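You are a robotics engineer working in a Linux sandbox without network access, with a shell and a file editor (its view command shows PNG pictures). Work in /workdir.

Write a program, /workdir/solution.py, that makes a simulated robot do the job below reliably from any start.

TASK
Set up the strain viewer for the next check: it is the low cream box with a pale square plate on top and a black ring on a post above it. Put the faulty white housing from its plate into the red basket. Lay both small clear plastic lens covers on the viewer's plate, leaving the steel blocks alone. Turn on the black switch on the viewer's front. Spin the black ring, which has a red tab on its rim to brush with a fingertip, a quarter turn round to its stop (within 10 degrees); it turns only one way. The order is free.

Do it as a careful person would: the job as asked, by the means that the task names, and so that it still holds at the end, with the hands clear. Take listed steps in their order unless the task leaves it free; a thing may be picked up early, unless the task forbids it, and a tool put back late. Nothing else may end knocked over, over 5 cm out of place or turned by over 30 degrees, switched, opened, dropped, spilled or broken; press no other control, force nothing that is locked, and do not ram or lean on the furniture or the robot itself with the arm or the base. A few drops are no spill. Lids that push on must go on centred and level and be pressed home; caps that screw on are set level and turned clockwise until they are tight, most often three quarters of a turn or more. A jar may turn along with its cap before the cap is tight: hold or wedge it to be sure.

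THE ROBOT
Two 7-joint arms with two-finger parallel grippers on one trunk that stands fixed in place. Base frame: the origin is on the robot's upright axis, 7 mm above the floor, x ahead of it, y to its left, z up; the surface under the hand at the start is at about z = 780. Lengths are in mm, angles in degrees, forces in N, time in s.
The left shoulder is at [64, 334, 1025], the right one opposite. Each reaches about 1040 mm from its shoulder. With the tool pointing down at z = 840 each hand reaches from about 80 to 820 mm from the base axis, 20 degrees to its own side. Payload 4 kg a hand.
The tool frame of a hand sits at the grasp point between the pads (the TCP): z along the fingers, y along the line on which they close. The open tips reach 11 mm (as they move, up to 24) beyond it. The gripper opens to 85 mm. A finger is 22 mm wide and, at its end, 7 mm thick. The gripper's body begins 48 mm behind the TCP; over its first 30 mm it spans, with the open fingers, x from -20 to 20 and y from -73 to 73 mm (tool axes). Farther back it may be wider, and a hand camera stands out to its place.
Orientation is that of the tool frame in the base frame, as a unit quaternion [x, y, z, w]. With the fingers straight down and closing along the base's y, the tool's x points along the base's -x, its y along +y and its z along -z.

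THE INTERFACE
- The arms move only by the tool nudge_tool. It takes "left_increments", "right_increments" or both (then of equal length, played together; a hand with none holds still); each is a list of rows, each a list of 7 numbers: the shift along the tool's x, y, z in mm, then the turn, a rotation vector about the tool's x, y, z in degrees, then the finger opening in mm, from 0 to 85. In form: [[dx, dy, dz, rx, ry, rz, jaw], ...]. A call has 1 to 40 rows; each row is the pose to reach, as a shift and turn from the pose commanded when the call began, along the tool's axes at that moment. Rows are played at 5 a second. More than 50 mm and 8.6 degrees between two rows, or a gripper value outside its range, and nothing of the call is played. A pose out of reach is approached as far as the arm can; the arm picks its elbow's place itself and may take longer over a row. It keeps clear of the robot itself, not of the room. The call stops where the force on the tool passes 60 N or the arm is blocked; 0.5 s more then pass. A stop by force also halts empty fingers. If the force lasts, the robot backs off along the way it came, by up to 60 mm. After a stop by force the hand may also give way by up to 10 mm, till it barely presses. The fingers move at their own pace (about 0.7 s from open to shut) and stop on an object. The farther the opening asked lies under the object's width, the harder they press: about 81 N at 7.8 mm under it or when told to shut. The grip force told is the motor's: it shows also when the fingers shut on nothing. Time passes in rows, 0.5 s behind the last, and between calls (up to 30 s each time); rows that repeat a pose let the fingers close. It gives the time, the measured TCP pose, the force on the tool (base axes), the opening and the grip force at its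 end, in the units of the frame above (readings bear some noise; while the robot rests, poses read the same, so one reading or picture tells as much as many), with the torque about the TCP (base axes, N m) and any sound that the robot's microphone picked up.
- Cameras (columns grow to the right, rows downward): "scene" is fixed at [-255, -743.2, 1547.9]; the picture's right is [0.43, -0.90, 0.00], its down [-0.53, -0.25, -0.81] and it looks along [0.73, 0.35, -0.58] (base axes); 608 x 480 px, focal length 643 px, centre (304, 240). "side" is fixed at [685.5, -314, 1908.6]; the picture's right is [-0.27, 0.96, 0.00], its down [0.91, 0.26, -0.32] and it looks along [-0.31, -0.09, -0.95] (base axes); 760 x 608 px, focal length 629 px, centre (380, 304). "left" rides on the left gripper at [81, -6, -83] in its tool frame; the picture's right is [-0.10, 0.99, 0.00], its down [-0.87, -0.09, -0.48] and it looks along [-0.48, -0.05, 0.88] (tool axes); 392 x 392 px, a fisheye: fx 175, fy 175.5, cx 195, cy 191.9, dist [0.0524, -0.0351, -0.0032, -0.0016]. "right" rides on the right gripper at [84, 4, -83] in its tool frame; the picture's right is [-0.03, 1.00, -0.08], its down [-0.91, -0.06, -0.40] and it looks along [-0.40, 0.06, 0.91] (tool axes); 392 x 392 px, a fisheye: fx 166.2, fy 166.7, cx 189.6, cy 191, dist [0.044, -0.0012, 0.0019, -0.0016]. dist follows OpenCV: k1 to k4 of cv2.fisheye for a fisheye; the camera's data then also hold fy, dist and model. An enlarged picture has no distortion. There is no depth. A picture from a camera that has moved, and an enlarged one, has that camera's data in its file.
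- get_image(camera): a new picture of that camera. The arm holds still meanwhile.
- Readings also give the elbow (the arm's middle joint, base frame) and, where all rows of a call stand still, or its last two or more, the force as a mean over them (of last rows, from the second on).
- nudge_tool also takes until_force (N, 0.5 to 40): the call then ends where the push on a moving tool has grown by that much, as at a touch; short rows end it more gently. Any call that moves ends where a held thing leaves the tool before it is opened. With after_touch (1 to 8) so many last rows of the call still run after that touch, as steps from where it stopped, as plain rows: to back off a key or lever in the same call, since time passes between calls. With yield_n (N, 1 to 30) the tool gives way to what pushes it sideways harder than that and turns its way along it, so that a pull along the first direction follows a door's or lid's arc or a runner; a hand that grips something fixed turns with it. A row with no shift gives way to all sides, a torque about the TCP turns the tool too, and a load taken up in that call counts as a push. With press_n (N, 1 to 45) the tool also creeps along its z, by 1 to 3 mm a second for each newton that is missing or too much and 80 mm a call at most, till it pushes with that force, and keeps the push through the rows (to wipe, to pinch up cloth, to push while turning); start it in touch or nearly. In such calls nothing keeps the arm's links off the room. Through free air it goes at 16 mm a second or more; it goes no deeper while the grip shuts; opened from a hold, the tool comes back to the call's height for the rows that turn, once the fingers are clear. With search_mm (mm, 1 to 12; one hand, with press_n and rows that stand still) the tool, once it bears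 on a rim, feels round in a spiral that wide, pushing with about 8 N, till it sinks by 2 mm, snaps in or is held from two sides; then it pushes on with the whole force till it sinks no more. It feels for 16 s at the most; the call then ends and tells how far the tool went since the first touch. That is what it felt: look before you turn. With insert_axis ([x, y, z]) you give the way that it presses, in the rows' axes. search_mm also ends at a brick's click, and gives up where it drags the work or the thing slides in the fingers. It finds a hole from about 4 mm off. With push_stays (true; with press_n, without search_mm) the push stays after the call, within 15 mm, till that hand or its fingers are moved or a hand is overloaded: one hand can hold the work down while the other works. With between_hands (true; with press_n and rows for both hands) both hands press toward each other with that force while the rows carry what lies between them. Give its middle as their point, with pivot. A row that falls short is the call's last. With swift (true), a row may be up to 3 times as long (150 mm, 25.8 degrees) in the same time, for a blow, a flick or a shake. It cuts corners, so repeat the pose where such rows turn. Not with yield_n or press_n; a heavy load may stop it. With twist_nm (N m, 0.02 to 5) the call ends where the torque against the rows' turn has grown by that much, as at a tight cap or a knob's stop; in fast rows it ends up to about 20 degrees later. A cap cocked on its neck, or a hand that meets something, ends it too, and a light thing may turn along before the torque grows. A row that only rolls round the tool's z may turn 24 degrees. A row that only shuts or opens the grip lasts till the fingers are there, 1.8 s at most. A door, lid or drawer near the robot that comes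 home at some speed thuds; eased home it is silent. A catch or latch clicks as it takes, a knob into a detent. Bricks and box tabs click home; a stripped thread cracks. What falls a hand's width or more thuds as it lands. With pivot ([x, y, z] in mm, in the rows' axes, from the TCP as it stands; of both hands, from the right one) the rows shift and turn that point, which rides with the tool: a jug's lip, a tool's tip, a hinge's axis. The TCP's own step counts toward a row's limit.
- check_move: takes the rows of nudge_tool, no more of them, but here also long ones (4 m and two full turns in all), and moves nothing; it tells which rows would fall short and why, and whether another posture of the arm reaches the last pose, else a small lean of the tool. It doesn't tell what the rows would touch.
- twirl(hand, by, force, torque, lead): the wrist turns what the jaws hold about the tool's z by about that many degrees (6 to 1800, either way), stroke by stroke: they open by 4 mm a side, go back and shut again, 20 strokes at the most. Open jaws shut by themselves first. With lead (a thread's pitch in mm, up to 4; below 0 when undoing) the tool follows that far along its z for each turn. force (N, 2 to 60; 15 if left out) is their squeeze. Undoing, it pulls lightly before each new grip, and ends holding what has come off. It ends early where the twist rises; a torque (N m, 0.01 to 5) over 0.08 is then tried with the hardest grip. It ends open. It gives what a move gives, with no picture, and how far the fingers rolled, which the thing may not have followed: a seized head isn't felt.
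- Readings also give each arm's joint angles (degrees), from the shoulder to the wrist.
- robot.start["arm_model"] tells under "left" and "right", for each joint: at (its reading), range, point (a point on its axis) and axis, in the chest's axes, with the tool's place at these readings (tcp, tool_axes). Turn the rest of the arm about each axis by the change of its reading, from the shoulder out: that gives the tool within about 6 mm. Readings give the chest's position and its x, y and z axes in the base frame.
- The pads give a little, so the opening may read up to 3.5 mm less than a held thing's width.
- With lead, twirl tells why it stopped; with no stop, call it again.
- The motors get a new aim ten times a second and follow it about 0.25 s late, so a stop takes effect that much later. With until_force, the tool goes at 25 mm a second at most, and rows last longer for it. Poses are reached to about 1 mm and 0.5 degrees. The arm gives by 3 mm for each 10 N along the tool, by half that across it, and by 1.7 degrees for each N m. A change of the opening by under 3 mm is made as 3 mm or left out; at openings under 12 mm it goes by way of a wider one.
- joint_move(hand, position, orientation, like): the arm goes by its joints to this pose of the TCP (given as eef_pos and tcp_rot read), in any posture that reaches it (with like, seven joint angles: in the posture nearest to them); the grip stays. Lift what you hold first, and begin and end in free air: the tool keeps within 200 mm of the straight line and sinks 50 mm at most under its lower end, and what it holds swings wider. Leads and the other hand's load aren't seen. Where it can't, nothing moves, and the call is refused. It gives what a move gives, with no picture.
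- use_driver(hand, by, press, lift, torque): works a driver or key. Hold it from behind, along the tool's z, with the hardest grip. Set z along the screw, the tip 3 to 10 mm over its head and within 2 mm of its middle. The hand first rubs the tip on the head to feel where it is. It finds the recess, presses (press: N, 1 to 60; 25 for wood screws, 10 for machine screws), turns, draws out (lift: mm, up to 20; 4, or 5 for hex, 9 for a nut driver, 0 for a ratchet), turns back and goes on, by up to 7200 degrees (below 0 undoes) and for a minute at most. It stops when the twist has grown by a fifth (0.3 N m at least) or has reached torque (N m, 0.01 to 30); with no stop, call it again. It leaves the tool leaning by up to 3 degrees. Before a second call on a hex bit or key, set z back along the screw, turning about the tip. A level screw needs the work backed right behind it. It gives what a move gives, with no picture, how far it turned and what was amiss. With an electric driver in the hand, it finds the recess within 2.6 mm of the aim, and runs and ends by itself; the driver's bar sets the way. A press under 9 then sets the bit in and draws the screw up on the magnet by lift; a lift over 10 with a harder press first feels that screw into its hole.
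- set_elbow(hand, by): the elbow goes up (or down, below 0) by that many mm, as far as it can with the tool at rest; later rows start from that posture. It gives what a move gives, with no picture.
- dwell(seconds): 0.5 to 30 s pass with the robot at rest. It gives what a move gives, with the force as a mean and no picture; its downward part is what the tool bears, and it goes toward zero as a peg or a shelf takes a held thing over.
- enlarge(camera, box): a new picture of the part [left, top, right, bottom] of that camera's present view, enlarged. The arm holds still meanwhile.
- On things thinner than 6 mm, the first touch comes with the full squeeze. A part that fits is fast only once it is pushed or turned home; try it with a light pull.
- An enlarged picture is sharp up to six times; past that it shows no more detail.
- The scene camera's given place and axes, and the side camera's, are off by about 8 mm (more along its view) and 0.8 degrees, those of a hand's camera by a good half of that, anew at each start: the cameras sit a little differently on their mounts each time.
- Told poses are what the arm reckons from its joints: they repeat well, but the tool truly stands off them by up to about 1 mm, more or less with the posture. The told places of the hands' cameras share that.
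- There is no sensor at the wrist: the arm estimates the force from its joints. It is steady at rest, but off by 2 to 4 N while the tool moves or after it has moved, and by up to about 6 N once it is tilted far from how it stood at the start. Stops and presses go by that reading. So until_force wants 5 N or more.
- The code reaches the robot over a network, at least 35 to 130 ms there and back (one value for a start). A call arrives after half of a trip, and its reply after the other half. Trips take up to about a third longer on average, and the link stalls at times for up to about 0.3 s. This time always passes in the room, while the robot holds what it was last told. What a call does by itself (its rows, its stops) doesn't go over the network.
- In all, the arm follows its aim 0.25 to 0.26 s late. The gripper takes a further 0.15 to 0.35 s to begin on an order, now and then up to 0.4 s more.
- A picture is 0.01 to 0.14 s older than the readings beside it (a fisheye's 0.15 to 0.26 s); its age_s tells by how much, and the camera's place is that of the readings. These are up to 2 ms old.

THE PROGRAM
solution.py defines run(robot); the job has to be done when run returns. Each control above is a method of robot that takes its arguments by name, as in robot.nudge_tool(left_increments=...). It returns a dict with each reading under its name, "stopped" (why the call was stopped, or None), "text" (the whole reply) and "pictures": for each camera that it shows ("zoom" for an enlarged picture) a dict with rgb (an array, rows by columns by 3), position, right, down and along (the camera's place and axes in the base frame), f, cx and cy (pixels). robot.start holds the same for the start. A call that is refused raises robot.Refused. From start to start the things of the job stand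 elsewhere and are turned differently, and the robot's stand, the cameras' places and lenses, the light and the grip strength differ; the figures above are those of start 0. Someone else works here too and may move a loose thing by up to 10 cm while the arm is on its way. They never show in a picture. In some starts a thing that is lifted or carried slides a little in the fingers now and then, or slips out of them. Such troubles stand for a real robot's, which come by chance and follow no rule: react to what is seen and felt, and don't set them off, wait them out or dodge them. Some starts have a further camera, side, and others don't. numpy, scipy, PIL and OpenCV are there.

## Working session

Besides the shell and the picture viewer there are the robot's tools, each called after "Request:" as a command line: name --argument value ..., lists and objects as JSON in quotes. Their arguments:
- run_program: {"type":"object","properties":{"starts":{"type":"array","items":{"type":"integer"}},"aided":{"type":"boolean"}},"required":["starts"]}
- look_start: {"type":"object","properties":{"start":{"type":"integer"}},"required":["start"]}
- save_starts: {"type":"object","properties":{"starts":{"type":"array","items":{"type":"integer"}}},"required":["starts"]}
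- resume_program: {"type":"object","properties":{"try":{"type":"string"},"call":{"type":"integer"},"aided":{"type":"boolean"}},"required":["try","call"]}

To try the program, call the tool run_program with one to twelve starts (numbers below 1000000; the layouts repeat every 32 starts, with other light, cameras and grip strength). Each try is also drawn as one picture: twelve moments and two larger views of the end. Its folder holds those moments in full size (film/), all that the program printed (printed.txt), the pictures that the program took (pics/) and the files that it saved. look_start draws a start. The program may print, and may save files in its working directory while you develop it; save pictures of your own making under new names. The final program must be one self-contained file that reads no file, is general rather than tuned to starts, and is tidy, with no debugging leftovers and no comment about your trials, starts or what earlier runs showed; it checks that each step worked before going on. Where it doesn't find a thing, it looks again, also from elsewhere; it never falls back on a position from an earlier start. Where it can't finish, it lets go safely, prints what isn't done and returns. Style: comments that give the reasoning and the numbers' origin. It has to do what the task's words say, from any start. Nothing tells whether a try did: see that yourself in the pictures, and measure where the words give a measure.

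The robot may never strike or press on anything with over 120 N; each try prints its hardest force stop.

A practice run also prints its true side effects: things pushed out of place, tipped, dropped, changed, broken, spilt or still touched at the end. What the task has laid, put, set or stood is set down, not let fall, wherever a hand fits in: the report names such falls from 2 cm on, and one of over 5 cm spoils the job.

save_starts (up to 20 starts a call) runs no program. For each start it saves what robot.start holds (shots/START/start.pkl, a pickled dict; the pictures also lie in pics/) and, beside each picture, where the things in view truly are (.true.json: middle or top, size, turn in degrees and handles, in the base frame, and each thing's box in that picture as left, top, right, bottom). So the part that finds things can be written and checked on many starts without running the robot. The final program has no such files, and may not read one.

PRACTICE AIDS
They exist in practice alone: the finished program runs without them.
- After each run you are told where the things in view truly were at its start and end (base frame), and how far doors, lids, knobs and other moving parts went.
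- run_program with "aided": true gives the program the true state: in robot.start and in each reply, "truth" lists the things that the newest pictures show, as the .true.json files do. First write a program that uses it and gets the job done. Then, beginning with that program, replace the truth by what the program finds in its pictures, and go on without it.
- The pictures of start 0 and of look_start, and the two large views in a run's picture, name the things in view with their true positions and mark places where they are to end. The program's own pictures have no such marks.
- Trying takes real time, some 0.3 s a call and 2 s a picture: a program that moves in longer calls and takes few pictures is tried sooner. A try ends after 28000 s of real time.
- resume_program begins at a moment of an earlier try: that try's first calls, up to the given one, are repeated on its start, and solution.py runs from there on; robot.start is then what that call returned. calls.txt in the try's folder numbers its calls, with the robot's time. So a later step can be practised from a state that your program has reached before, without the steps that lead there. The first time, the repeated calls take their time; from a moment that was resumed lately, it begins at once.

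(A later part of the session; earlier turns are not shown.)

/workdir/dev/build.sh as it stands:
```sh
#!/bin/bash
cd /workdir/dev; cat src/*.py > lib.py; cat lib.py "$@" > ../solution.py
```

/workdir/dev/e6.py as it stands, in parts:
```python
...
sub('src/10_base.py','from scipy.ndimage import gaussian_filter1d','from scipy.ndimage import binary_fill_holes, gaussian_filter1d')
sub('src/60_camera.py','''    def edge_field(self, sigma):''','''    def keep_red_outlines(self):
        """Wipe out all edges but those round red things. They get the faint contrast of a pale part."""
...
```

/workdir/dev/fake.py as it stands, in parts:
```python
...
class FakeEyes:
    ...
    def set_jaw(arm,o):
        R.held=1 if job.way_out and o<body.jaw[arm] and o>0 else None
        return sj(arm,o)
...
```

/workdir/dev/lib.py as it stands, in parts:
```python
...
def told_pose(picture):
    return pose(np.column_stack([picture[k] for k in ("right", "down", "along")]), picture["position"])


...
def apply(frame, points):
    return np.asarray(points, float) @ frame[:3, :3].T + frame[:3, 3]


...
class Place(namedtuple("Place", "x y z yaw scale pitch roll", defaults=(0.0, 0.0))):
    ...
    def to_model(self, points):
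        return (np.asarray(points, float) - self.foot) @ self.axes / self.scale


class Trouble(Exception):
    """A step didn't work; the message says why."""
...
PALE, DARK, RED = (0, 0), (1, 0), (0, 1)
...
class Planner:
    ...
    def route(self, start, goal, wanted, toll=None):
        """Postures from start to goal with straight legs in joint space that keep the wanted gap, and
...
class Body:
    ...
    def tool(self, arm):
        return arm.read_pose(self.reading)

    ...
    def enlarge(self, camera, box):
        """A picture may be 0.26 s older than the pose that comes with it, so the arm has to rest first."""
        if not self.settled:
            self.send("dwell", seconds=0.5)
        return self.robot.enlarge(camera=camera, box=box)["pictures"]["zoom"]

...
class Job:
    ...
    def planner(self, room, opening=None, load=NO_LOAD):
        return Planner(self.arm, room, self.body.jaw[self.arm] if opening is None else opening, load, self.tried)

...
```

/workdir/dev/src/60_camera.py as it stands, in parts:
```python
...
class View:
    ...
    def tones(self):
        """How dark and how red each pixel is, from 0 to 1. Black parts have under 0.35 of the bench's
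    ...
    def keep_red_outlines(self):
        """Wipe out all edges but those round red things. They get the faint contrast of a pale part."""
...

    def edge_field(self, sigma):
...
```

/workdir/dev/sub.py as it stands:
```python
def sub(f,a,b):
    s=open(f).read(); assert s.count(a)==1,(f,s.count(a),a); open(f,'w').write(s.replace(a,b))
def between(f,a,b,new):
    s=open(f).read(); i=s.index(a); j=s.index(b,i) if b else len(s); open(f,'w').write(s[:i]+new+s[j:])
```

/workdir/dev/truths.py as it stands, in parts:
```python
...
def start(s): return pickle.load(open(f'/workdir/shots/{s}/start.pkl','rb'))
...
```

```bash
cd /workdir/dev; export OMP_NUM_THREADS=1 OPENBLAS_NUM_THREADS=1; cat > e8.py <<'EOF'
from sub import *
sub('src/60_camera.py','''        red = binary_fill_holes(self.tones[..., 1] > 0.5)
        self.rgb = np.dstack([red] * 3).astype(np.float32) * 3
''','''        red = binary_fill_holes(self.tones[..., 1] > 0.5)[..., None]
        self.tones, self.rgb = red * np.float32(RED), red * np.float32([3, 3, 3])
''')
EOF
python3 e8.py; ./build.sh dbg.py; python3 bb.py
```

```text
015_start64 48 right 0.95 0.35 1.7 [0.35 1.57 0.6  0.35 1.57 0.61]
015_start65 98 right 0.92 0.32 1.8 [0.3  2.35 0.25 0.32 1.84 0.24]
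015_start66 22 right 0.74 0.63 6.8 [0.63 6.48 0.32 0.63 6.53 0.34]
015_start66 23 right 0.74 0.57 6.4 [0.56 5.73 0.04 0.55 6.29 0.26]
015_start66 76 right 0.74 0.56 6.7 [0.58 6.26 0.38 0.58 6.03 0.29]
015_start67 154 right 0.96 0.49 0.9 [0.51 0.71 0.87 0.56 6.65 1.21]
015_start68 47 right 0.61 0.33 2.5 [ 0.32  7.84  0.82  0.26 17.02  2.79]
015_start69 10 right 1.00 0.59 3.7 [0.57 2.78 0.96 0.64 8.5  0.21]
015_start71 10 right 1.00 0.48 3.1 [ 0.55 17.9   0.35  0.52  3.11  1.22]
015_start75 31 right 1.00 0.36 3.2 [0.36 3.27 0.71 0.36 3.28 0.71]
015_start76 10 right 1.00 0.55 1.2 [ 0.57  1.46  0.4   0.57 12.56  5.03]
015_start77 10 right 1.00 0.63 7.5 [0.63 8.32 0.43 0.63 7.62 0.49]
016_start103 10 right 1.00 0.51 2.7 [0.63 7.16 1.81 0.51 2.19 0.63]
017_start48 10 right 1.00 0.66 4.0 [ 0.65  3.39  0.14  0.58 13.3   0.24]
017_start49 22 right 0.94 0.80 16.0 [ 0.76 17.08  3.38  0.76 18.01  3.33]
017_start49 890 scene 0.90 0.64 12.8 [ 0.64 12.97  4.85  0.64 13.    4.85]
017_start49 892 scene 0.90 0.58 13.9 [ 0.68 15.33  5.97  0.68 15.28  5.96]
017_start52 10 right 0.95 0.44 1.1 [ 0.46 32.41  2.2   0.59 13.18  0.39]
017_start52 152 right 0.70 0.38 1.9 [0.58 2.68 2.07 0.58 1.07 1.73]
017_start53 10 right 0.85 0.66 2.8 [0.68 5.98 4.92 0.69 6.63 2.93]
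112 bad 16 miss 4 [[ 0.52  0.88  0.06]
 [ 0.65  2.55  0.48]
 [ 0.84  6.1   1.28]
 [ 0.95 32.41  5.97]]
```

```bash
cd /workdir/dev; export OMP_NUM_THREADS=1 OPENBLAS_NUM_THREADS=1; cat > drop.py <<'EOF'


# ---- development only: let each thing fall once, somewhere on its first carry ----
_travel=Job.travel; _done=set()
def travel(self,planner,options):
    if len(planner.load) and self.cur not in _done:
        rg=np.random.default_rng([len(_done),int(abs(self.scene.viewer.x*1000))]); _done.add(self.cur); route=planner.route; share=rg.uniform(0.1,0.95)
        def cut(*a):
            r=route(*a)
            if not r: return r
            way=r.postures; L=np.cumsum([0,*np.abs(np.diff(way,axis=0)).max(1)]); s=share*L[-1]; i=np.searchsorted(L,s)
            return r._replace(postures=[*way[:i],way[i-1]+(way[i]-way[i-1])*(s-L[i-1])/(L[i]-L[i-1])])
        planner.route=cut; _travel(self,planner,options)
        j=self.body.jaw[self.arm]; self.body.set_jaw(self.arm,j+14); self.body.set_jaw(self.arm,j)
        raise Trouble(f'TEST DROP {self.cur.kind.name} at {self.scene.viewer.to_model(self.body.tool(self.arm)[:3,3]).round()}')
    return _travel(self,planner,options)
Job.travel=travel; _carry=Job.carry
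def carry(self,thing,*a): self.cur=thing; return _carry(self,thing,*a)
Job.carry=carry
EOF
./build.sh dbg.py; (python3 fake.py 3 & python3 fake.py 22; wait)
```

```text
The strain viewer is set up.
  LAYOUT 3 None [(41, -52, -274), (-220, -77, -208), (215, -17, -336)] h13 l6 l7 sim 252 cpu 69
The strain viewer is set up.
  LAYOUT 22 None [(70, 31, 79), (-139, -246, 17), (-93, 165, -54)] h8 l5 l- l7 l8 sim 287 cpu 103
```

Request:
run_program --starts '[43,44,45,47,55,56]'

```text
start 43: the program ran to its end; ended at 326 s after 205 calls; force stops 0; side effects: none; picture: runs/018_start43/film.png
truly, at the start (base frame, mm): faulty housing middle [512.0, -566.0, 877.0], turned 158.0 degrees; reject basket middle [398.0, -350.0, 809.0], turned 154.0 degrees; sample lens cover middle [339.0, -721.0, 788.0], turned 86.0 degrees; strain viewer stage top [518.0, -613.0, 868.0], turned -87.0 degrees; dull lens cover middle [801.0, -510.0, 788.0], turned -112.0 degrees; strain viewer switch middle [410.0, -618.0, 830.0], turned to 0.0 degrees (shut 0.0, open 90.0); strain viewer filter ring middle [511.0, -613.0, 1051.0], turned to 0.0 degrees (shut 0.0, open 90.0); thickness gauge plunger middle [477.0, -91.0, 1021.0], slid to -0.0 (shut 0.0, open 43.0); light booth light selector middle [476.0, 223.0, 1209.0], turned to 0.0 degrees (shut 0.0, open 120.0)
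truly, at the end (base frame, mm): faulty housing middle [397.0, -347.0, 793.0], turned -116.0 degrees; reject basket middle [398.0, -350.0, 809.0], turned 154.0 degrees; sample lens cover middle [491.0, -642.0, 876.0], turned 63.0 degrees; strain viewer stage top [518.0, -613.0, 868.0], turned -87.0 degrees; dull lens cover middle [490.0, -585.0, 876.0], turned -162.0 degrees; strain viewer switch middle [410.0, -618.0, 830.0], turned to 90.0 degrees (shut 0.0, open 90.0); strain viewer filter ring middle [513.0, -615.0, 1051.0], turned to 90.0 degrees (shut 0.0, open 90.0); colour chip middle [301.0, 729.0, 786.0], turned -84.0 degrees; colour chip middle [377.0, 733.0, 786.0], turned -90.0 degrees
truly, parts that move: strain viewer switch turns from 0 (shut) to 90 (open) degrees: 0 at the start, 0 to 90 on the way, 90 at the end; strain viewer filter ring turns from 0 (shut) to 90 (open) degrees: 0 at the start, 0 to 90 on the way, 90 at the end; thickness gauge plunger slides from 0 (shut) to 43 (open) mm: -0 at the start, -0 to -0 on the way, -0 at the end; light booth light selector turns from 0 (shut) to 120 (open) degrees: 0 at the start, 0 to 0 on the way, 0 at the end; test bench third drawer slides from 0 (shut) to 328 (open) mm: 0 at the start, 0 to 0 on the way, 0 at the end
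The strain viewer is set up.

start 44: the program ran to its end; ended at 307 s after 188 calls; force stops 0; side effects: none; picture: runs/018_start44/film.png
truly, at the start (base frame, mm): faulty housing middle [439.0, -612.0, 855.0], turned 172.0 degrees; reject basket middle [416.0, -371.0, 789.0], turned 10.0 degrees; sample lens cover middle [336.0, -785.0, 768.0], turned -53.0 degrees; strain viewer stage top [492.0, -637.0, 846.0], turned -96.0 degrees; dull lens cover middle [706.0, -528.0, 768.0], turned 72.0 degrees; strain viewer switch middle [388.0, -627.0, 809.0], turned to 0.0 degrees (shut 0.0, open 90.0); strain viewer filter ring middle [485.0, -636.0, 1024.0], turned to 0.0 degrees (shut 0.0, open 90.0); thickness gauge plunger middle [527.0, -127.0, 995.0], slid to -0.0 (shut 0.0, open 42.0); light booth light selector middle [571.0, 177.0, 1178.0], turned to 0.0 degrees (shut 0.0, open 120.0)
truly, at the end (base frame, mm): faulty housing middle [416.0, -369.0, 772.0], turned 100.0 degrees; reject basket middle [416.0, -371.0, 789.0], turned 10.0 degrees; sample lens cover middle [463.0, -660.0, 853.0], turned -50.0 degrees; strain viewer stage top [492.0, -637.0, 846.0], turned -96.0 degrees; dull lens cover middle [521.0, -613.0, 853.0], turned 54.0 degrees; strain viewer switch middle [388.0, -627.0, 809.0], turned to 90.0 degrees (shut 0.0, open 90.0); strain viewer filter ring middle [488.0, -639.0, 1024.0], turned to 90.0 degrees (shut 0.0, open 90.0); light booth light selector middle [571.0, 177.0, 1178.0], turned to 0.0 degrees (shut 0.0, open 120.0); colour record sheet middle [457.0, 328.0, 761.0], its own corners [[393.0, 426.0, 761.0], [391.0, 231.0, 761.0], [521.0, 230.0, 761.0], [523.0, 425.0, 761.0]], 100% lying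 open
truly, parts that move: strain viewer switch turns from 0 (shut) to 90 (open) degrees: 0 at the start, 0 to 90 on the way, 90 at the end; strain viewer filter ring turns from 0 (shut) to 90 (open) degrees: 0 at the start, 0 to 90 on the way, 90 at the end; thickness gauge plunger slides from 0 (shut) to 42 (open) mm: -0 at the start, -0 to -0 on the way, -0 at the end; light booth light selector turns from 0 (shut) to 120 (open) degrees: 0 at the start, 0 to 0 on the way, 0 at the end; test bench third drawer slides from 0 (shut) to 320 (open) mm: 0 at the start, 0 to 0 on the way, 0 at the end
The strain viewer is set up.

start 45: the program ran to its end; ended at 432 s after 235 calls; force stops 0; side effects: none; picture: runs/018_start45/film.png
truly, at the start (base frame, mm): faulty housing middle [547.0, -574.0, 878.0], turned -101.0 degrees; reject basket middle [431.0, -288.0, 809.0], turned 164.0 degrees; sample lens cover middle [329.0, -846.0, 788.0], turned -25.0 degrees; strain viewer stage top [511.0, -613.0, 868.0], turned -92.0 degrees; dull lens cover middle [758.0, -458.0, 788.0], turned -20.0 degrees; strain viewer switch middle [403.0, -609.0, 830.0], turned to 0.0 degrees (shut 0.0, open 90.0); strain viewer filter ring middle [504.0, -613.0, 1053.0], turned to 0.0 degrees (shut 0.0, open 90.0); thickness gauge plunger middle [517.0, -83.0, 1023.0], slid to -0.0 (shut 0.0, open 43.0); light booth light selector middle [544.0, 234.0, 1213.0], turned to 0.0 degrees (shut 0.0, open 120.0)
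truly, at the end (base frame, mm): faulty housing middle [432.0, -287.0, 792.0], turned 74.0 degrees; reject basket middle [431.0, -288.0, 809.0], turned 164.0 degrees; sample lens cover middle [482.0, -640.0, 876.0], turned 27.0 degrees; strain viewer stage top [511.0, -613.0, 868.0], turned -92.0 degrees; dull lens cover middle [485.0, -583.0, 876.0], turned -62.0 degrees; strain viewer switch middle [403.0, -609.0, 830.0], turned to 90.0 degrees (shut 0.0, open 90.0); strain viewer filter ring middle [506.0, -615.0, 1053.0], turned to 90.0 degrees (shut 0.0, open 90.0); light booth light selector middle [544.0, 234.0, 1213.0], turned to 0.0 degrees (shut 0.0, open 120.0); colour record sheet middle [418.0, 384.0, 780.0], its own corners [[346.0, 481.0, 780.0], [355.0, 279.0, 780.0], [490.0, 286.0, 780.0], [480.0, 488.0, 780.0]], 100% lying open
truly, parts that move: strain viewer switch turns from 0 (shut) to 90 (open) degrees: 0 at the start, 0 to 90 on the way, 90 at the end; strain viewer filter ring turns from 0 (shut) to 90 (open) degrees: 0 at the start, 0 to 90 on the way, 90 at the end; thickness gauge plunger slides from 0 (shut) to 43 (open) mm: -0 at the start, -0 to -0 on the way, -0 at the end; light booth light selector turns from 0 (shut) to 120 (open) degrees: 0 at the start, 0 to 0 on the way, 0 at the end; test bench third drawer slides from 0 (shut) to 332 (open) mm: 0 at the start, 0 to 0 on the way, 0 at the end
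Could not put the faulty housing into the basket: the housing met something on its way down.
The strain viewer is set up.

start 47: the program ran to its end; ended at 417 s after 249 calls; force stops 0; side effects: none; picture: runs/018_start47/film.png
truly, at the start (base frame, mm): faulty housing middle [302.0, -669.0, 997.0], turned 30.0 degrees; reject basket middle [349.0, -941.0, 920.0], turned 10.0 degrees; sample lens cover middle [162.0, -464.0, 896.0], turned 146.0 degrees; strain viewer stage top [278.0, -725.0, 986.0], turned 96.0 degrees; dull lens cover middle [54.0, -879.0, 896.0], turned 33.0 degrees; strain viewer switch middle [399.0, -713.0, 943.0], turned to 0.0 degrees (shut 0.0, open 90.0); strain viewer filter ring middle [286.0, -725.0, 1194.0], turned to 0.0 degrees (shut 0.0, open 90.0)
truly, at the end (base frame, mm): faulty housing middle [349.0, -960.0, 901.0], turned 40.0 degrees; reject basket middle [348.0, -941.0, 920.0], turned 10.0 degrees; sample lens cover middle [313.0, -753.0, 995.0], turned -69.0 degrees; strain viewer stage top [278.0, -725.0, 986.0], turned 96.0 degrees; dull lens cover middle [244.0, -697.0, 995.0], turned 51.0 degrees; strain viewer switch middle [399.0, -713.0, 943.0], turned to 90.0 degrees (shut 0.0, open 90.0); strain viewer filter ring middle [283.0, -722.0, 1194.0], turned to 90.0 degrees (shut 0.0, open 90.0)
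truly, parts that move: strain viewer switch turns from 0 (shut) to 90 (open) degrees: 0 at the start, 0 to 90 on the way, 90 at the end; strain viewer filter ring turns from 0 (shut) to 90 (open) degrees: 0 at the start, 0 to 90 on the way, 90 at the end; test bench third drawer slides from 0 (shut) to 372 (open) mm: 0 at the start, 0 to 0 on the way, 0 at the end; thickness gauge plunger slides from 0 (shut) to 49 (open) mm: -0 at the start, -0 to -0 on the way, -0 at the end
Trying again: the fingers missed the lens cover.
The strain viewer is set up.

start 55: the program ran to its end; ended at 354 s after 224 calls; force stops 0; side effects: none; picture: runs/018_start55/film.png
truly, at the start (base frame, mm): faulty housing middle [570.0, -383.0, 892.0], turned 124.0 degrees; reject basket middle [355.0, -155.0, 824.0], turned 123.0 degrees; sample lens cover middle [595.0, -671.0, 802.0], turned 6.0 degrees; strain viewer stage top [527.0, -454.0, 883.0], turned -83.0 degrees; dull lens cover middle [810.0, -206.0, 802.0], turned 86.0 degrees; strain viewer switch middle [420.0, -468.0, 845.0], turned to 0.0 degrees (shut 0.0, open 90.0); strain viewer filter ring middle [520.0, -455.0, 1067.0], turned to 0.0 degrees (shut 0.0, open 90.0); thickness gauge plunger middle [447.0, 67.0, 1037.0], slid to -0.0 (shut 0.0, open 43.0); light booth light selector middle [423.0, 383.0, 1226.0], turned to 0.0 degrees (shut 0.0, open 120.0)
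truly, at the end (base frame, mm): faulty housing middle [352.0, -157.0, 807.0], turned 33.0 degrees; reject basket middle [355.0, -155.0, 824.0], turned 123.0 degrees; sample lens cover middle [504.0, -486.0, 891.0], turned 51.0 degrees; strain viewer stage top [527.0, -454.0, 883.0], turned -83.0 degrees; dull lens cover middle [552.0, -424.0, 891.0], turned -8.0 degrees; strain viewer switch middle [420.0, -468.0, 845.0], turned to 90.0 degrees (shut 0.0, open 90.0); strain viewer filter ring middle [523.0, -457.0, 1067.0], turned to 90.0 degrees (shut 0.0, open 90.0); thickness gauge plunger middle [447.0, 67.0, 1037.0], slid to -0.0 (shut 0.0, open 43.0); light booth light selector middle [423.0, 383.0, 1226.0], turned to 0.0 degrees (shut 0.0, open 120.0)
truly, parts that move: strain viewer switch turns from 0 (shut) to 90 (open) degrees: 0 at the start, 0 to 90 on the way, 90 at the end; strain viewer filter ring turns from 0 (shut) to 90 (open) degrees: 0 at the start, 0 to 90 on the way, 90 at the end; thickness gauge plunger slides from 0 (shut) to 43 (open) mm: -0 at the start, -0 to -0 on the way, -0 at the end; light booth light selector turns from 0 (shut) to 120 (open) degrees: 0 at the start, 0 to 0 on the way, 0 at the end; test bench third drawer slides from 0 (shut) to 330 (open) mm: 0 at the start, 0 to 0 on the way, 0 at the end
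The strain viewer is set up.

start 56: the program ran to its end; ended at 312 s after 186 calls; force stops 0; side effects: none; picture: runs/018_start56/film.png
truly, at the start (base frame, mm): faulty housing middle [554.0, -531.0, 882.0], turned -105.0 degrees; reject basket middle [501.0, -221.0, 814.0], turned 113.0 degrees; sample lens cover middle [443.0, -596.0, 792.0], turned -104.0 degrees; strain viewer stage top [574.0, -462.0, 872.0], turned -83.0 degrees; dull lens cover middle [796.0, -280.0, 792.0], turned -56.0 degrees; strain viewer switch middle [467.0, -475.0, 834.0], turned to 0.0 degrees (shut 0.0, open 90.0); strain viewer filter ring middle [567.0, -463.0, 1055.0], turned to 0.0 degrees (shut 0.0, open 90.0); thickness gauge plunger middle [496.0, 57.0, 1026.0], slid to -0.0 (shut 0.0, open 43.0)
truly, at the end (base frame, mm): faulty housing middle [502.0, -216.0, 797.0], turned 23.0 degrees; reject basket middle [501.0, -221.0, 814.0], turned 113.0 degrees; sample lens cover middle [549.0, -493.0, 880.0], turned -138.0 degrees; strain viewer stage top [574.0, -462.0, 872.0], turned -83.0 degrees; dull lens cover middle [600.0, -430.0, 880.0], turned -98.0 degrees; strain viewer switch middle [467.0, -475.0, 834.0], turned to 90.0 degrees (shut 0.0, open 90.0); strain viewer filter ring middle [569.0, -465.0, 1055.0], turned to 90.0 degrees (shut 0.0, open 90.0); colour record sheet middle [325.0, 497.0, 785.0], its own corners [[239.0, 582.0, 785.0], [280.0, 386.0, 785.0], [411.0, 413.0, 785.0], [370.0, 609.0, 785.0]], 100% lying open
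truly, parts that move: strain viewer switch turns from 0 (shut) to 90 (open) degrees: 0 at the start, 0 to 90 on the way, 90 at the end; strain viewer filter ring turns from 0 (shut) to 90 (open) degrees: 0 at the start, 0 to 90 on the way, 90 at the end; thickness gauge plunger slides from 0 (shut) to 43 (open) mm: -0 at the start, -0 to -0 on the way, -0 at the end; test bench third drawer slides from 0 (shut) to 328 (open) mm: 0 at the start, 0 to 0 on the way, 0 at the end
The strain viewer is set up.
```

```bash
cd /workdir/runs; for d in 018*; do echo == $d; grep -E "refused|  !" $d/trace.txt | grep -v "None F" | cut -c1-210; grep -E "  ! joint_move None" $d/trace.txt | cut -c1-200; done; sed -n 14,50p 018_start45/trace.txt | cut -c1-200
```

```text
== 018_start43
108 #50   ! nudge_tool stopped in row 10 (right hand): the force on the tool changed by as much as was asked; the F [-2.5, -2.0, 2.3] w 45.6 dq 0 []
159 #56   ! nudge_tool stopped in row 10 (right hand): the force on the tool changed by as much as was asked; the F [3.6, 1.0, -0.4] w 49.6 dq 0 []
239 #64   ! nudge_tool stopped in row 9 (right hand): the force on the tool changed by as much as was asked; the  F [-3.0, -1.4, 0.7] w 32.4 dq 0 []
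== 018_start44
93 #34   ! nudge_tool stopped in row 10 (right hand): the force on the tool changed by as much as was asked; the F [0.6, -1.4, -0.3] w 44.4 dq 0 []
148 #42   ! nudge_tool stopped in row 10 (right hand): the force on the tool changed by as much as was asked; the F [0.1, -3.6, -0.7] w 31.5 dq 0 []
218 #50   ! nudge_tool stopped in row 10 (right hand): the force on the tool changed by as much as was asked; the F [1.4, -1.6, 1.5] w 48.3 dq 0 []
== 018_start45
101 #43   ! nudge_tool stopped in row 8 (right hand): the force on the tool changed by as much as was asked; the  F [0.3, -1.4, 0.9] w 46.0 dq 0 []
123 #43   ! nudge_tool stopped in row 7 (right hand): the force on the tool changed by as much as was asked; the  F [4.2, 4.0, 2.4] w 46.0 dq 0 []
185 #48   ! nudge_tool stopped in row 10 (right hand): the force on the tool changed by as much as was asked; the F [1.0, -1.8, 3.1] w 32.7 dq 0 []
252 #55   ! nudge_tool stopped in row 10 (right hand): the force on the tool changed by as much as was asked; the F [4.5, 0.3, 2.0] w 32.7 dq 0 []
346 #66   ! nudge_tool stopped in row 10 (right hand): the force on the tool changed by as much as was asked; the F [1.6, -1.6, -0.1] w 46.0 dq 0 []
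== 018_start47
196 #68   ! nudge_tool stopped in row 10 (right hand): the force on the tool changed by as much as was asked; the F [1.3, 0.1, 0.6] w 56.0 dq 0 []
317 #79   ! nudge_tool stopped in row 10 (right hand): the force on the tool changed by as much as was asked; the F [-0.1, -1.4, -1.7] w 56.0 dq 0 []
245 #74   ! joint_move None F [0.1, 1.3, 0.1] w 53.2 dq 8 []
== 018_start55
104 #36   ! nudge_tool stopped in row 10 (right hand): the force on the tool changed by as much as was asked; the F [-0.4, -0.3, 0.5] w 46.0 dq 0 []
161 #44   ! nudge_tool stopped in row 10 (right hand): the force on the tool changed by as much as was asked; the F [-2.3, 0.9, 1.4] w 32.8 dq 0 []
224 #51   ! nudge_tool stopped in row 10 (right hand): the force on the tool changed by as much as was asked; the F [0.4, 0.5, 1.2] w 50.1 dq 0 []
119 #39   ! joint_move None F [-0.2, 0.1, 1.1] w 85.2 dq 13 []
== 018_start56
112 #39   ! nudge_tool stopped in row 9 (right hand): the force on the tool changed by as much as was asked; the  F [1.0, 1.0, 2.6] w 45.5 dq 0 []
166 #46   ! nudge_tool stopped in row 9 (right hand): the force on the tool changed by as much as was asked; the  F [-1.0, 1.7, 1.9] w 32.6 dq 0 []
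227 #53   ! nudge_tool stopped in row 10 (right hand): the force on the tool changed by as much as was asked; the F [1.8, 0.9, 1.5] w 32.6 dq 0 []
7 #1   ! joint_move None F [0.9, -2.8, -4.0] w 85.1 dq 8 []
28 #37 confirm True bask at [-96.2 335.9  -0.9] yaw 166 sh 0 [0.77] cpu 0
28 #38 confirm True hous at [35.7 42.4 92. ] yaw 261 sh 0 [0.67] cpu 0
54 #40 measure_viewer True right [ 511.6 -613.1  779.8   -2.4] 0.963  cam [-1.7 -2.  -6.2 -0.  -0.5 -0.3] [0.63] cpu 0
54 #41 find_near True hous at [34.5 40.9 91.9] yaw 261 sh 0 [0.53] cpu 0
54 #41 plan_transfer 8.3 tilt 37 w 46  cpu 4
62 #41 set_jaw 61.2 61.2  cpu 0
70 #42 confirm True hous at [35.4 42.4 91.8] yaw 261 sh 0 [0.66] cpu 0
75 #42 stroke 0.9  cpu 0
78 #42 set_jaw 41.7 46.4  cpu 0
99 #43 confirm True bask at [-96.8 334.3  -0.8] yaw 166 sh 0 [0.35] cpu 0
101 #43   ! nudge_tool stopped in row 8 (right hand): the force on the tool changed by as much as was asked; the  F [0.3, -1.4, 0.9] w 46.0 dq 0 []
101 #43 stroke 15.5  cpu 0
123 #43   ! nudge_tool stopped in row 7 (right hand): the force on the tool changed by as much as was asked; the  F [4.2, 4.0, 2.4] w 46.0 dq 0 []
123 #43 stroke 19.8  cpu 0
126 #45 confirm True lens at [-177.9 -251.2    1. ] yaw 158 sh 1 [0.0, 0.8] cpu 0
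128 #45 set_jaw 85.0 85.1  cpu 0
143 #46 measure_viewer False right [ 511.6 -613.1  779.8   -2.4] 0.963  cam [-1.7 -2.  -6.2 -0.  -0.5 -0.3] [0.0] cpu 0
143 #47 find_near True lens at [-179.3 -250.1    0.1] yaw 158 sh 0 [0.63] cpu 0
143 #47 plan_transfer 5.7 tilt 44 w 34  cpu 12
158 #47 set_jaw 49.3 49.0  cpu 0
167 #48 confirm True lens at [-179.4 -250.     0. ] yaw 158 sh 0 [0.44] cpu 0
171 #48 stroke 0.5  cpu 0
174 #48 set_jaw 29.8 32.7  cpu 0
185 #48   ! nudge_tool stopped in row 10 (right hand): the force on the tool changed by as much as was asked; the F [1.0, -1.8, 3.1] w 32.7 dq 0 []
185 #48 stroke 5.5  cpu 0
188 #48 set_jaw 49.3 50.2  cpu 0
192 #48 set_jaw 85.0 84.7  cpu 0
196 #50 measure_viewer True right [ 511.5 -613.   779.9   -2.4] 0.963  cam [-1.9 -2.2 -6.2 -0.1 -0.5 -0.2] [0.59] cpu 0
196 #51 find_near True lens at [-29.4 -29.7  92. ] yaw 30 sh 0 [0.59] cpu 0
196 #52 confirm True lens at [249.9 172.4   0.2] yaw 162 sh 0 [0.47] cpu 0
206 #53 measure_viewer False right [ 511.5 -613.   779.9   -2.4] 0.963  cam [-1.9 -2.2 -6.2 -0.1 -0.5 -0.2] [0.0] cpu 0
206 #54 find_near True lens at [249.6 170.9   0.1] yaw 163 sh 0 [0.67] cpu 0
206 #54 plan_transfer 7.2 tilt 44 w 34  cpu 10
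219 #54 set_jaw 49.3 50.2  cpu 0
226 #55 confirm True lens at [249.7 171.1  -0.3] yaw 163 sh 0 [0.6] cpu 0
230 #55 stroke 0.5  cpu 0
233 #55 set_jaw 29.8 32.7  cpu 0
```

```bash
cd /workdir/runs/018_start45; ls; ls film; grep -n -B2 -A1 -E "^ *[0-9]+.*(10[01]|12[23])\.[0-9] " calls.txt | cut -c1-400 | head -20; head -3 calls.txt | cut -c1-300; cd ../../dev; python3 rp.py 018_start45:42,43
```

```text
calls.txt
film
film.png
log.pkl
pics
printed.txt
solution.py
trace.txt
00_0s.png
01_22s.png
02_45s.png
03_67s.png
04_95s.png
05_126s.png
06_158s.png
07_200s.png
08_243s.png
09_295s.png
10_371s.png
11_432s.png
66-66 98.8 s dwell
67-67 98.9 s enlarge
68:68 101.3 s nudge_tool
69-69 110.8 s nudge_tool
--
71-71 118.8 s joint_move
72-72 121.4 s joint_move
73:73 123.4 s nudge_tool
74-74 124.6 s nudge_tool
1 0.1 s enlarge
2 4.2 s enlarge
3 10.4 s joint_move
```

View /workdir/runs/018_start45/film.png

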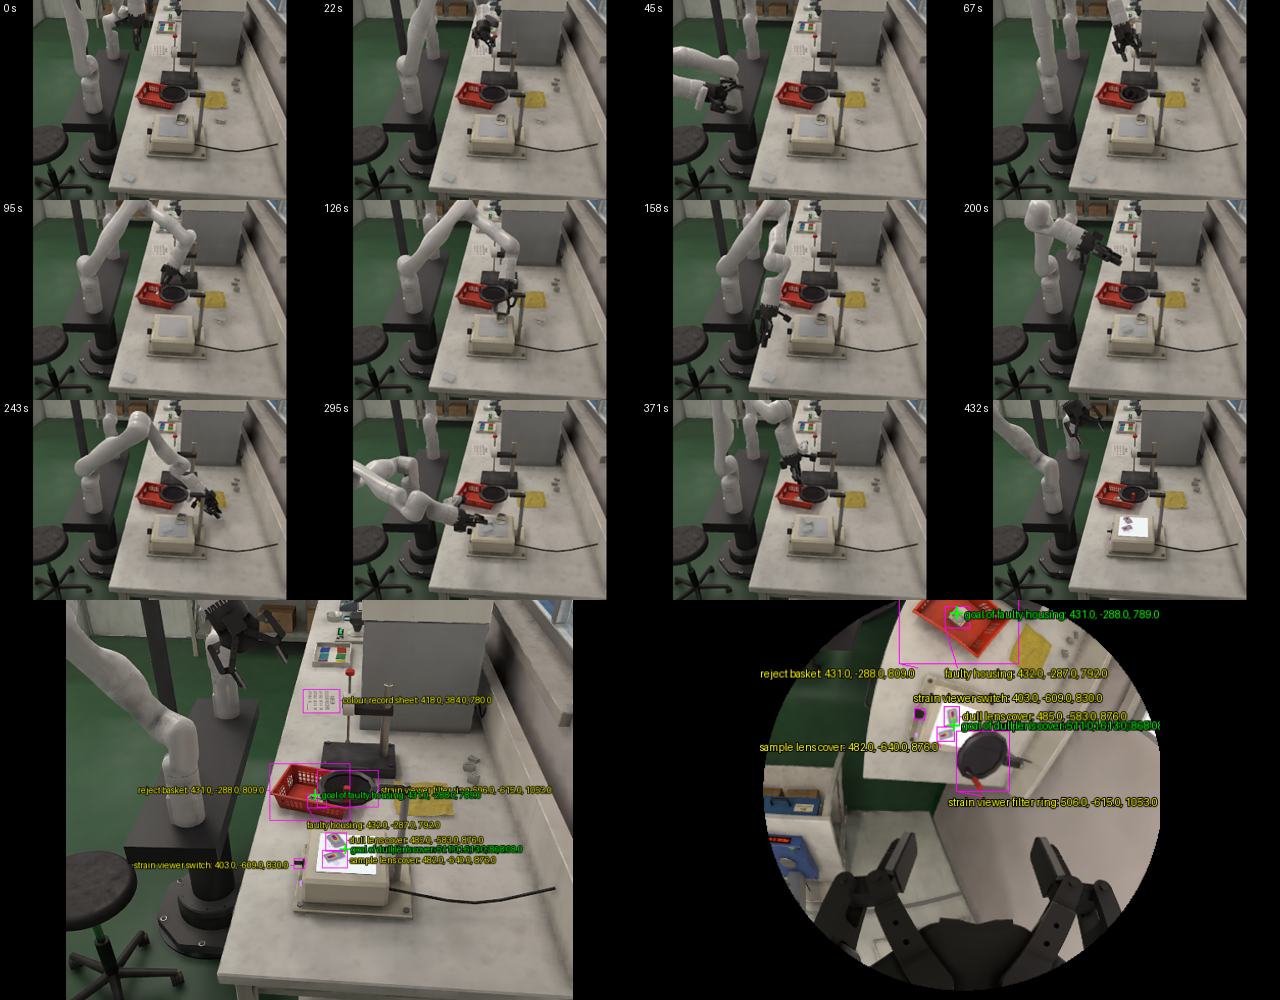

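View /workdir/dev/m1.png

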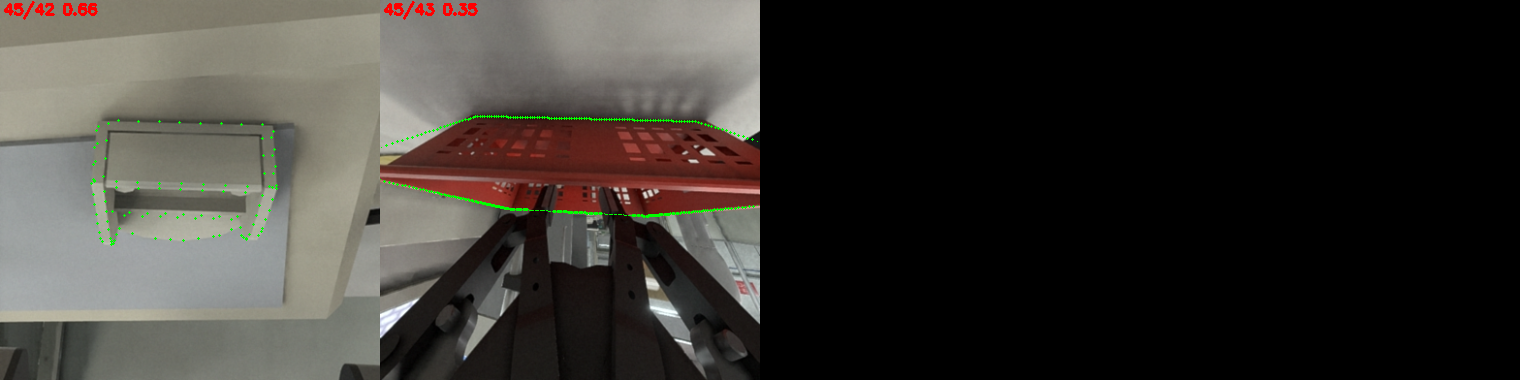

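```bash
cd /workdir/dev; cat > probe3.py <<'EOF'

def run(robot):
    np.set_printoptions(precision=1,suppress=True)
    r=robot.get_image(camera='scene'); p=r['pictures']['scene']; tcp=np.array(robot.start['right_eef_pos']); print(tcp,robot.start['text'][:300])
    l=apply(np.linalg.inv(told_pose(p)),tcp); u=p['cx']+p['f']*l[0]/l[2]; v=p['cy']+p['f']*l[1]/l[2]
    r=robot.enlarge(camera='scene',box=[int(u-50),int(v-40),int(u+50),int(v+40)])
    print([t for t in r['truth'] if 'housing' in t['name']])
EOF
./build.sh probe3.py
```

```text
(no output)
```

Request:
resume_program --try "018_start45" --call 73 --aided true

```text
start 45: the program ran to its end; ended at 124 s after 2 calls; force stops 0; side effects: short shot is still touched; picture: runs/019_start45/film.png
truly, at the start (base frame, mm): faulty housing middle [547.0, -574.0, 878.0], turned -101.0 degrees; reject basket middle [431.0, -288.0, 809.0], turned 164.0 degrees; sample lens cover middle [329.0, -846.0, 788.0], turned -25.0 degrees; strain viewer stage top [511.0, -613.0, 868.0], turned -92.0 degrees; dull lens cover middle [758.0, -458.0, 788.0], turned -20.0 degrees; strain viewer switch middle [403.0, -609.0, 830.0], turned to 0.0 degrees (shut 0.0, open 90.0); strain viewer filter ring middle [504.0, -613.0, 1053.0], turned to 0.0 degrees (shut 0.0, open 90.0); thickness gauge plunger middle [517.0, -83.0, 1023.0], slid to -0.0 (shut 0.0, open 43.0); light booth light selector middle [544.0, 234.0, 1213.0], turned to 0.0 degrees (shut 0.0, open 120.0)
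truly, at the end (base frame, mm): faulty housing middle [547.0, -577.0, 878.0], turned -101.0 degrees; reject basket middle [431.0, -288.0, 809.0], turned 164.0 degrees; sample lens cover middle [329.0, -846.0, 788.0], turned -25.0 degrees; strain viewer stage top [511.0, -613.0, 868.0], turned -92.0 degrees; dull lens cover middle [758.0, -458.0, 788.0], turned -20.0 degrees; strain viewer switch middle [403.0, -609.0, 830.0], turned to 0.0 degrees (shut 0.0, open 90.0); strain viewer filter ring middle [504.0, -613.0, 1053.0], turned to 0.0 degrees (shut 0.0, open 90.0); light booth light selector middle [544.0, 234.0, 1213.0], turned to 0.0 degrees (shut 0.0, open 120.0); test bench third drawer middle [430.0, -600.0, 658.0], slid to 0.0 (shut 0.0, open 332.0); duster middle [736.0, -269.0, 781.0], its own corners [[819.0, -186.0, 781.0], [657.0, -186.0, 781.0], [655.0, -347.0, 781.0], [816.0, -347.0, 781.0]], 100% lying open; colour record sheet middle [418.0, 384.0, 780.0], its own corners [[346.0, 481.0, 780.0], [355.0, 279.0, 780.0], [490.0, 286.0, 780.0], [480.0, 488.0, 780.0]], 100% lying open
truly, parts that move: strain viewer switch turns from 0 (shut) to 90 (open) degrees: 0 at the start, 0 to 0 on the way, 0 at the end; strain viewer filter ring turns from 0 (shut) to 90 (open) degrees: 0 at the start, 0 to 0 on the way, 0 at the end; thickness gauge plunger slides from 0 (shut) to 43 (open) mm: -0 at the start, -0 to -0 on the way, -0 at the end; light booth light selector turns from 0 (shut) to 120 (open) degrees: 0 at the start, 0 to 0 on the way, 0 at the end; test bench third drawer slides from 0 (shut) to 332 (open) mm: 0 at the start, 0 to 0 on the way, 0 at the end
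[ 551.  -559.3  909.7] time: 123.4
left_eef_pos: [380.5, 330.1, 1225.1]
left_tcp_rot: [-0.383, 0.924, -0.001, 0.0]
left_ft_force: [-0.1, -0.6, 0.1]
left_ft_torque: [0.19, 0.15, 0.03]
left_width: 85.1
left_gripper_force: 0.1
left_joint angles: [4.2, 2.4, 4.9, 71.0, -0.3, 106.5, 135.6]
left_elbow: [79.1, 334.0, 1444.9]
righ
[{'name': 'faulty housing', 'centre': [547.0, -577.0, 878.0], 'size': [65.0, 46.0, 19.0], 'yaw': -101.0, 'tilt': 0, 'foot_top_z': [868.0, 888.0]}]
```

```bash
cd /workdir/runs/019_start45; ls pics; cp pics/*zoom.png ../../dev/m1.png
```

```text
091_scene.json
091_scene.png
092_zoom.json
092_zoom.png
```

View /workdir/dev/m1.png

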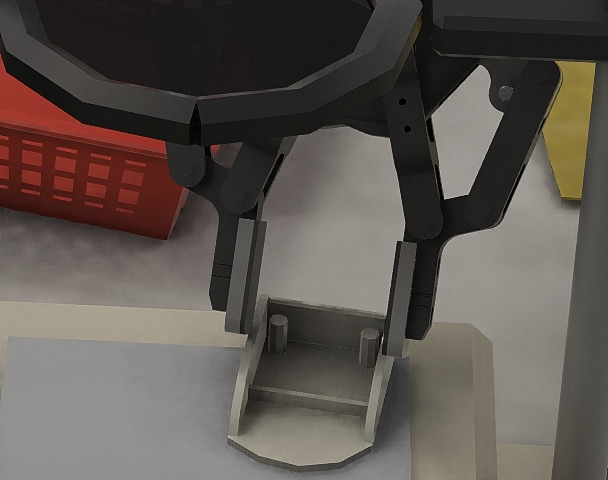

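```bash
cd /workdir/runs; grep -n -B8 -A14 "set_jaw" 018_start47/trace.txt | sed -n '30,62p' | cut -c1-170
```

```text
40:202 #68 set_jaw 85.0 85.1  cpu 0
41-224 #70 measure_viewer True right [ 277.4 -726.5  886.6  185.5] 1.082  cam [-1.5  0.1  5.5 -0.2 -0.2  0.1] [0.68] cpu 0
42-224 #71 find_near True lens at [ 28.8 -29.4  92.1] yaw 225 sh 0 [0.6] cpu 0
43-224 #72 confirm True lens at [  83.  -250.8    0.1] yaw 320 sh 0 [0.52] cpu 0
44-228 #73 measure_viewer False right [ 277.4 -726.5  886.6  185.5] 1.082  cam [-1.5  0.1  5.5 -0.2 -0.2  0.1] [0.0] cpu 0
45-228 #74 find_near True lens at [  82.7 -250.9    0.3] yaw 320 sh 0 [0.55] cpu 0
46-228 #74 plan_transfer 6.8 tilt 37 w 39  cpu 6
47:237 #74 set_jaw 53.5 53.2  cpu 0
48-245 #74   ! joint_move None F [0.1, 1.3, 0.1] w 53.2 dq 8 []
49-252 #75 confirm True lens at [  82.6 -250.8    0. ] yaw 320 sh 0 [0.46] cpu 0
50-257 #75 stroke 0.9  cpu 0
51:259 #75 set_jaw 34.0 34.4  cpu 0
52:261 #75 set_jaw 53.5 53.2  cpu 0
53:266 #75 set_jaw 85.0 85.1  cpu 0
54-269 #76 measure_viewer False right [ 277.4 -726.5  886.6  185.5] 1.082  cam [-1.5  0.1  5.5 -0.2 -0.2  0.1] [0.0] cpu 0
55-269 #78 find_near True lens at [ 145.8 -217.5   -0.1] yaw 321 sh 0 [0.1, 0.59] cpu 1
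56-269 #78 plan_transfer 7.1 tilt 37 w 58  cpu 8
57:280 #78 set_jaw 72.8 73.2  cpu 0
58-285 #79 confirm True lens at [ 146.3 -217.8   -0.4] yaw 321 sh 0 [0.35] cpu 0
59-290 #79 stroke 1.2  cpu 0
60:292 #79 set_jaw 53.3 56.0  cpu 0
61-317 #79   ! nudge_tool stopped in row 10 (right hand): the force on the tool changed by as much as was asked; the F [-0.1, -1.4, -1.7] w 56.0 dq 0 []
62-317 #79 stroke 4.5  cpu 0
63:319 #79 set_jaw 72.8 73.2  cpu 0
64:323 #79 set_jaw 85.0 85.1  cpu 0
65-344 #81 measure_viewer True right [ 277.5 -726.5  886.7  185.5] 1.082  cam [-1.7  0.2  5.7 -0.2 -0.2  0.1] [0.63] cpu 0
66-344 #82 find_near True lens at [-30.6  28.7  92.1] yaw 285 sh 0 [0.6] cpu 0
67-344 #83 confirm True bask at [-45.3 203.1  -1.5] yaw 184 sh 0 [0.32] cpu 0
68-344 #84 confirm True hous at [-45.  222.2   4.1] yaw 215 sh 1 [0.53] cpu 0
69-344 #85 confirm True lens at [ 28.6 -29.1  91.8] yaw 225 sh 0 [0.64] cpu 0
70-344 #86 confirm True lens at [-30.6  28.6  92.2] yaw 285 sh 0 [0.59] cpu 0
71-344 #88 ring_turn -0.1 true [] [0.8] cpu 0
72:349 #88 set_jaw 0.0 0.0  cpu 0
```

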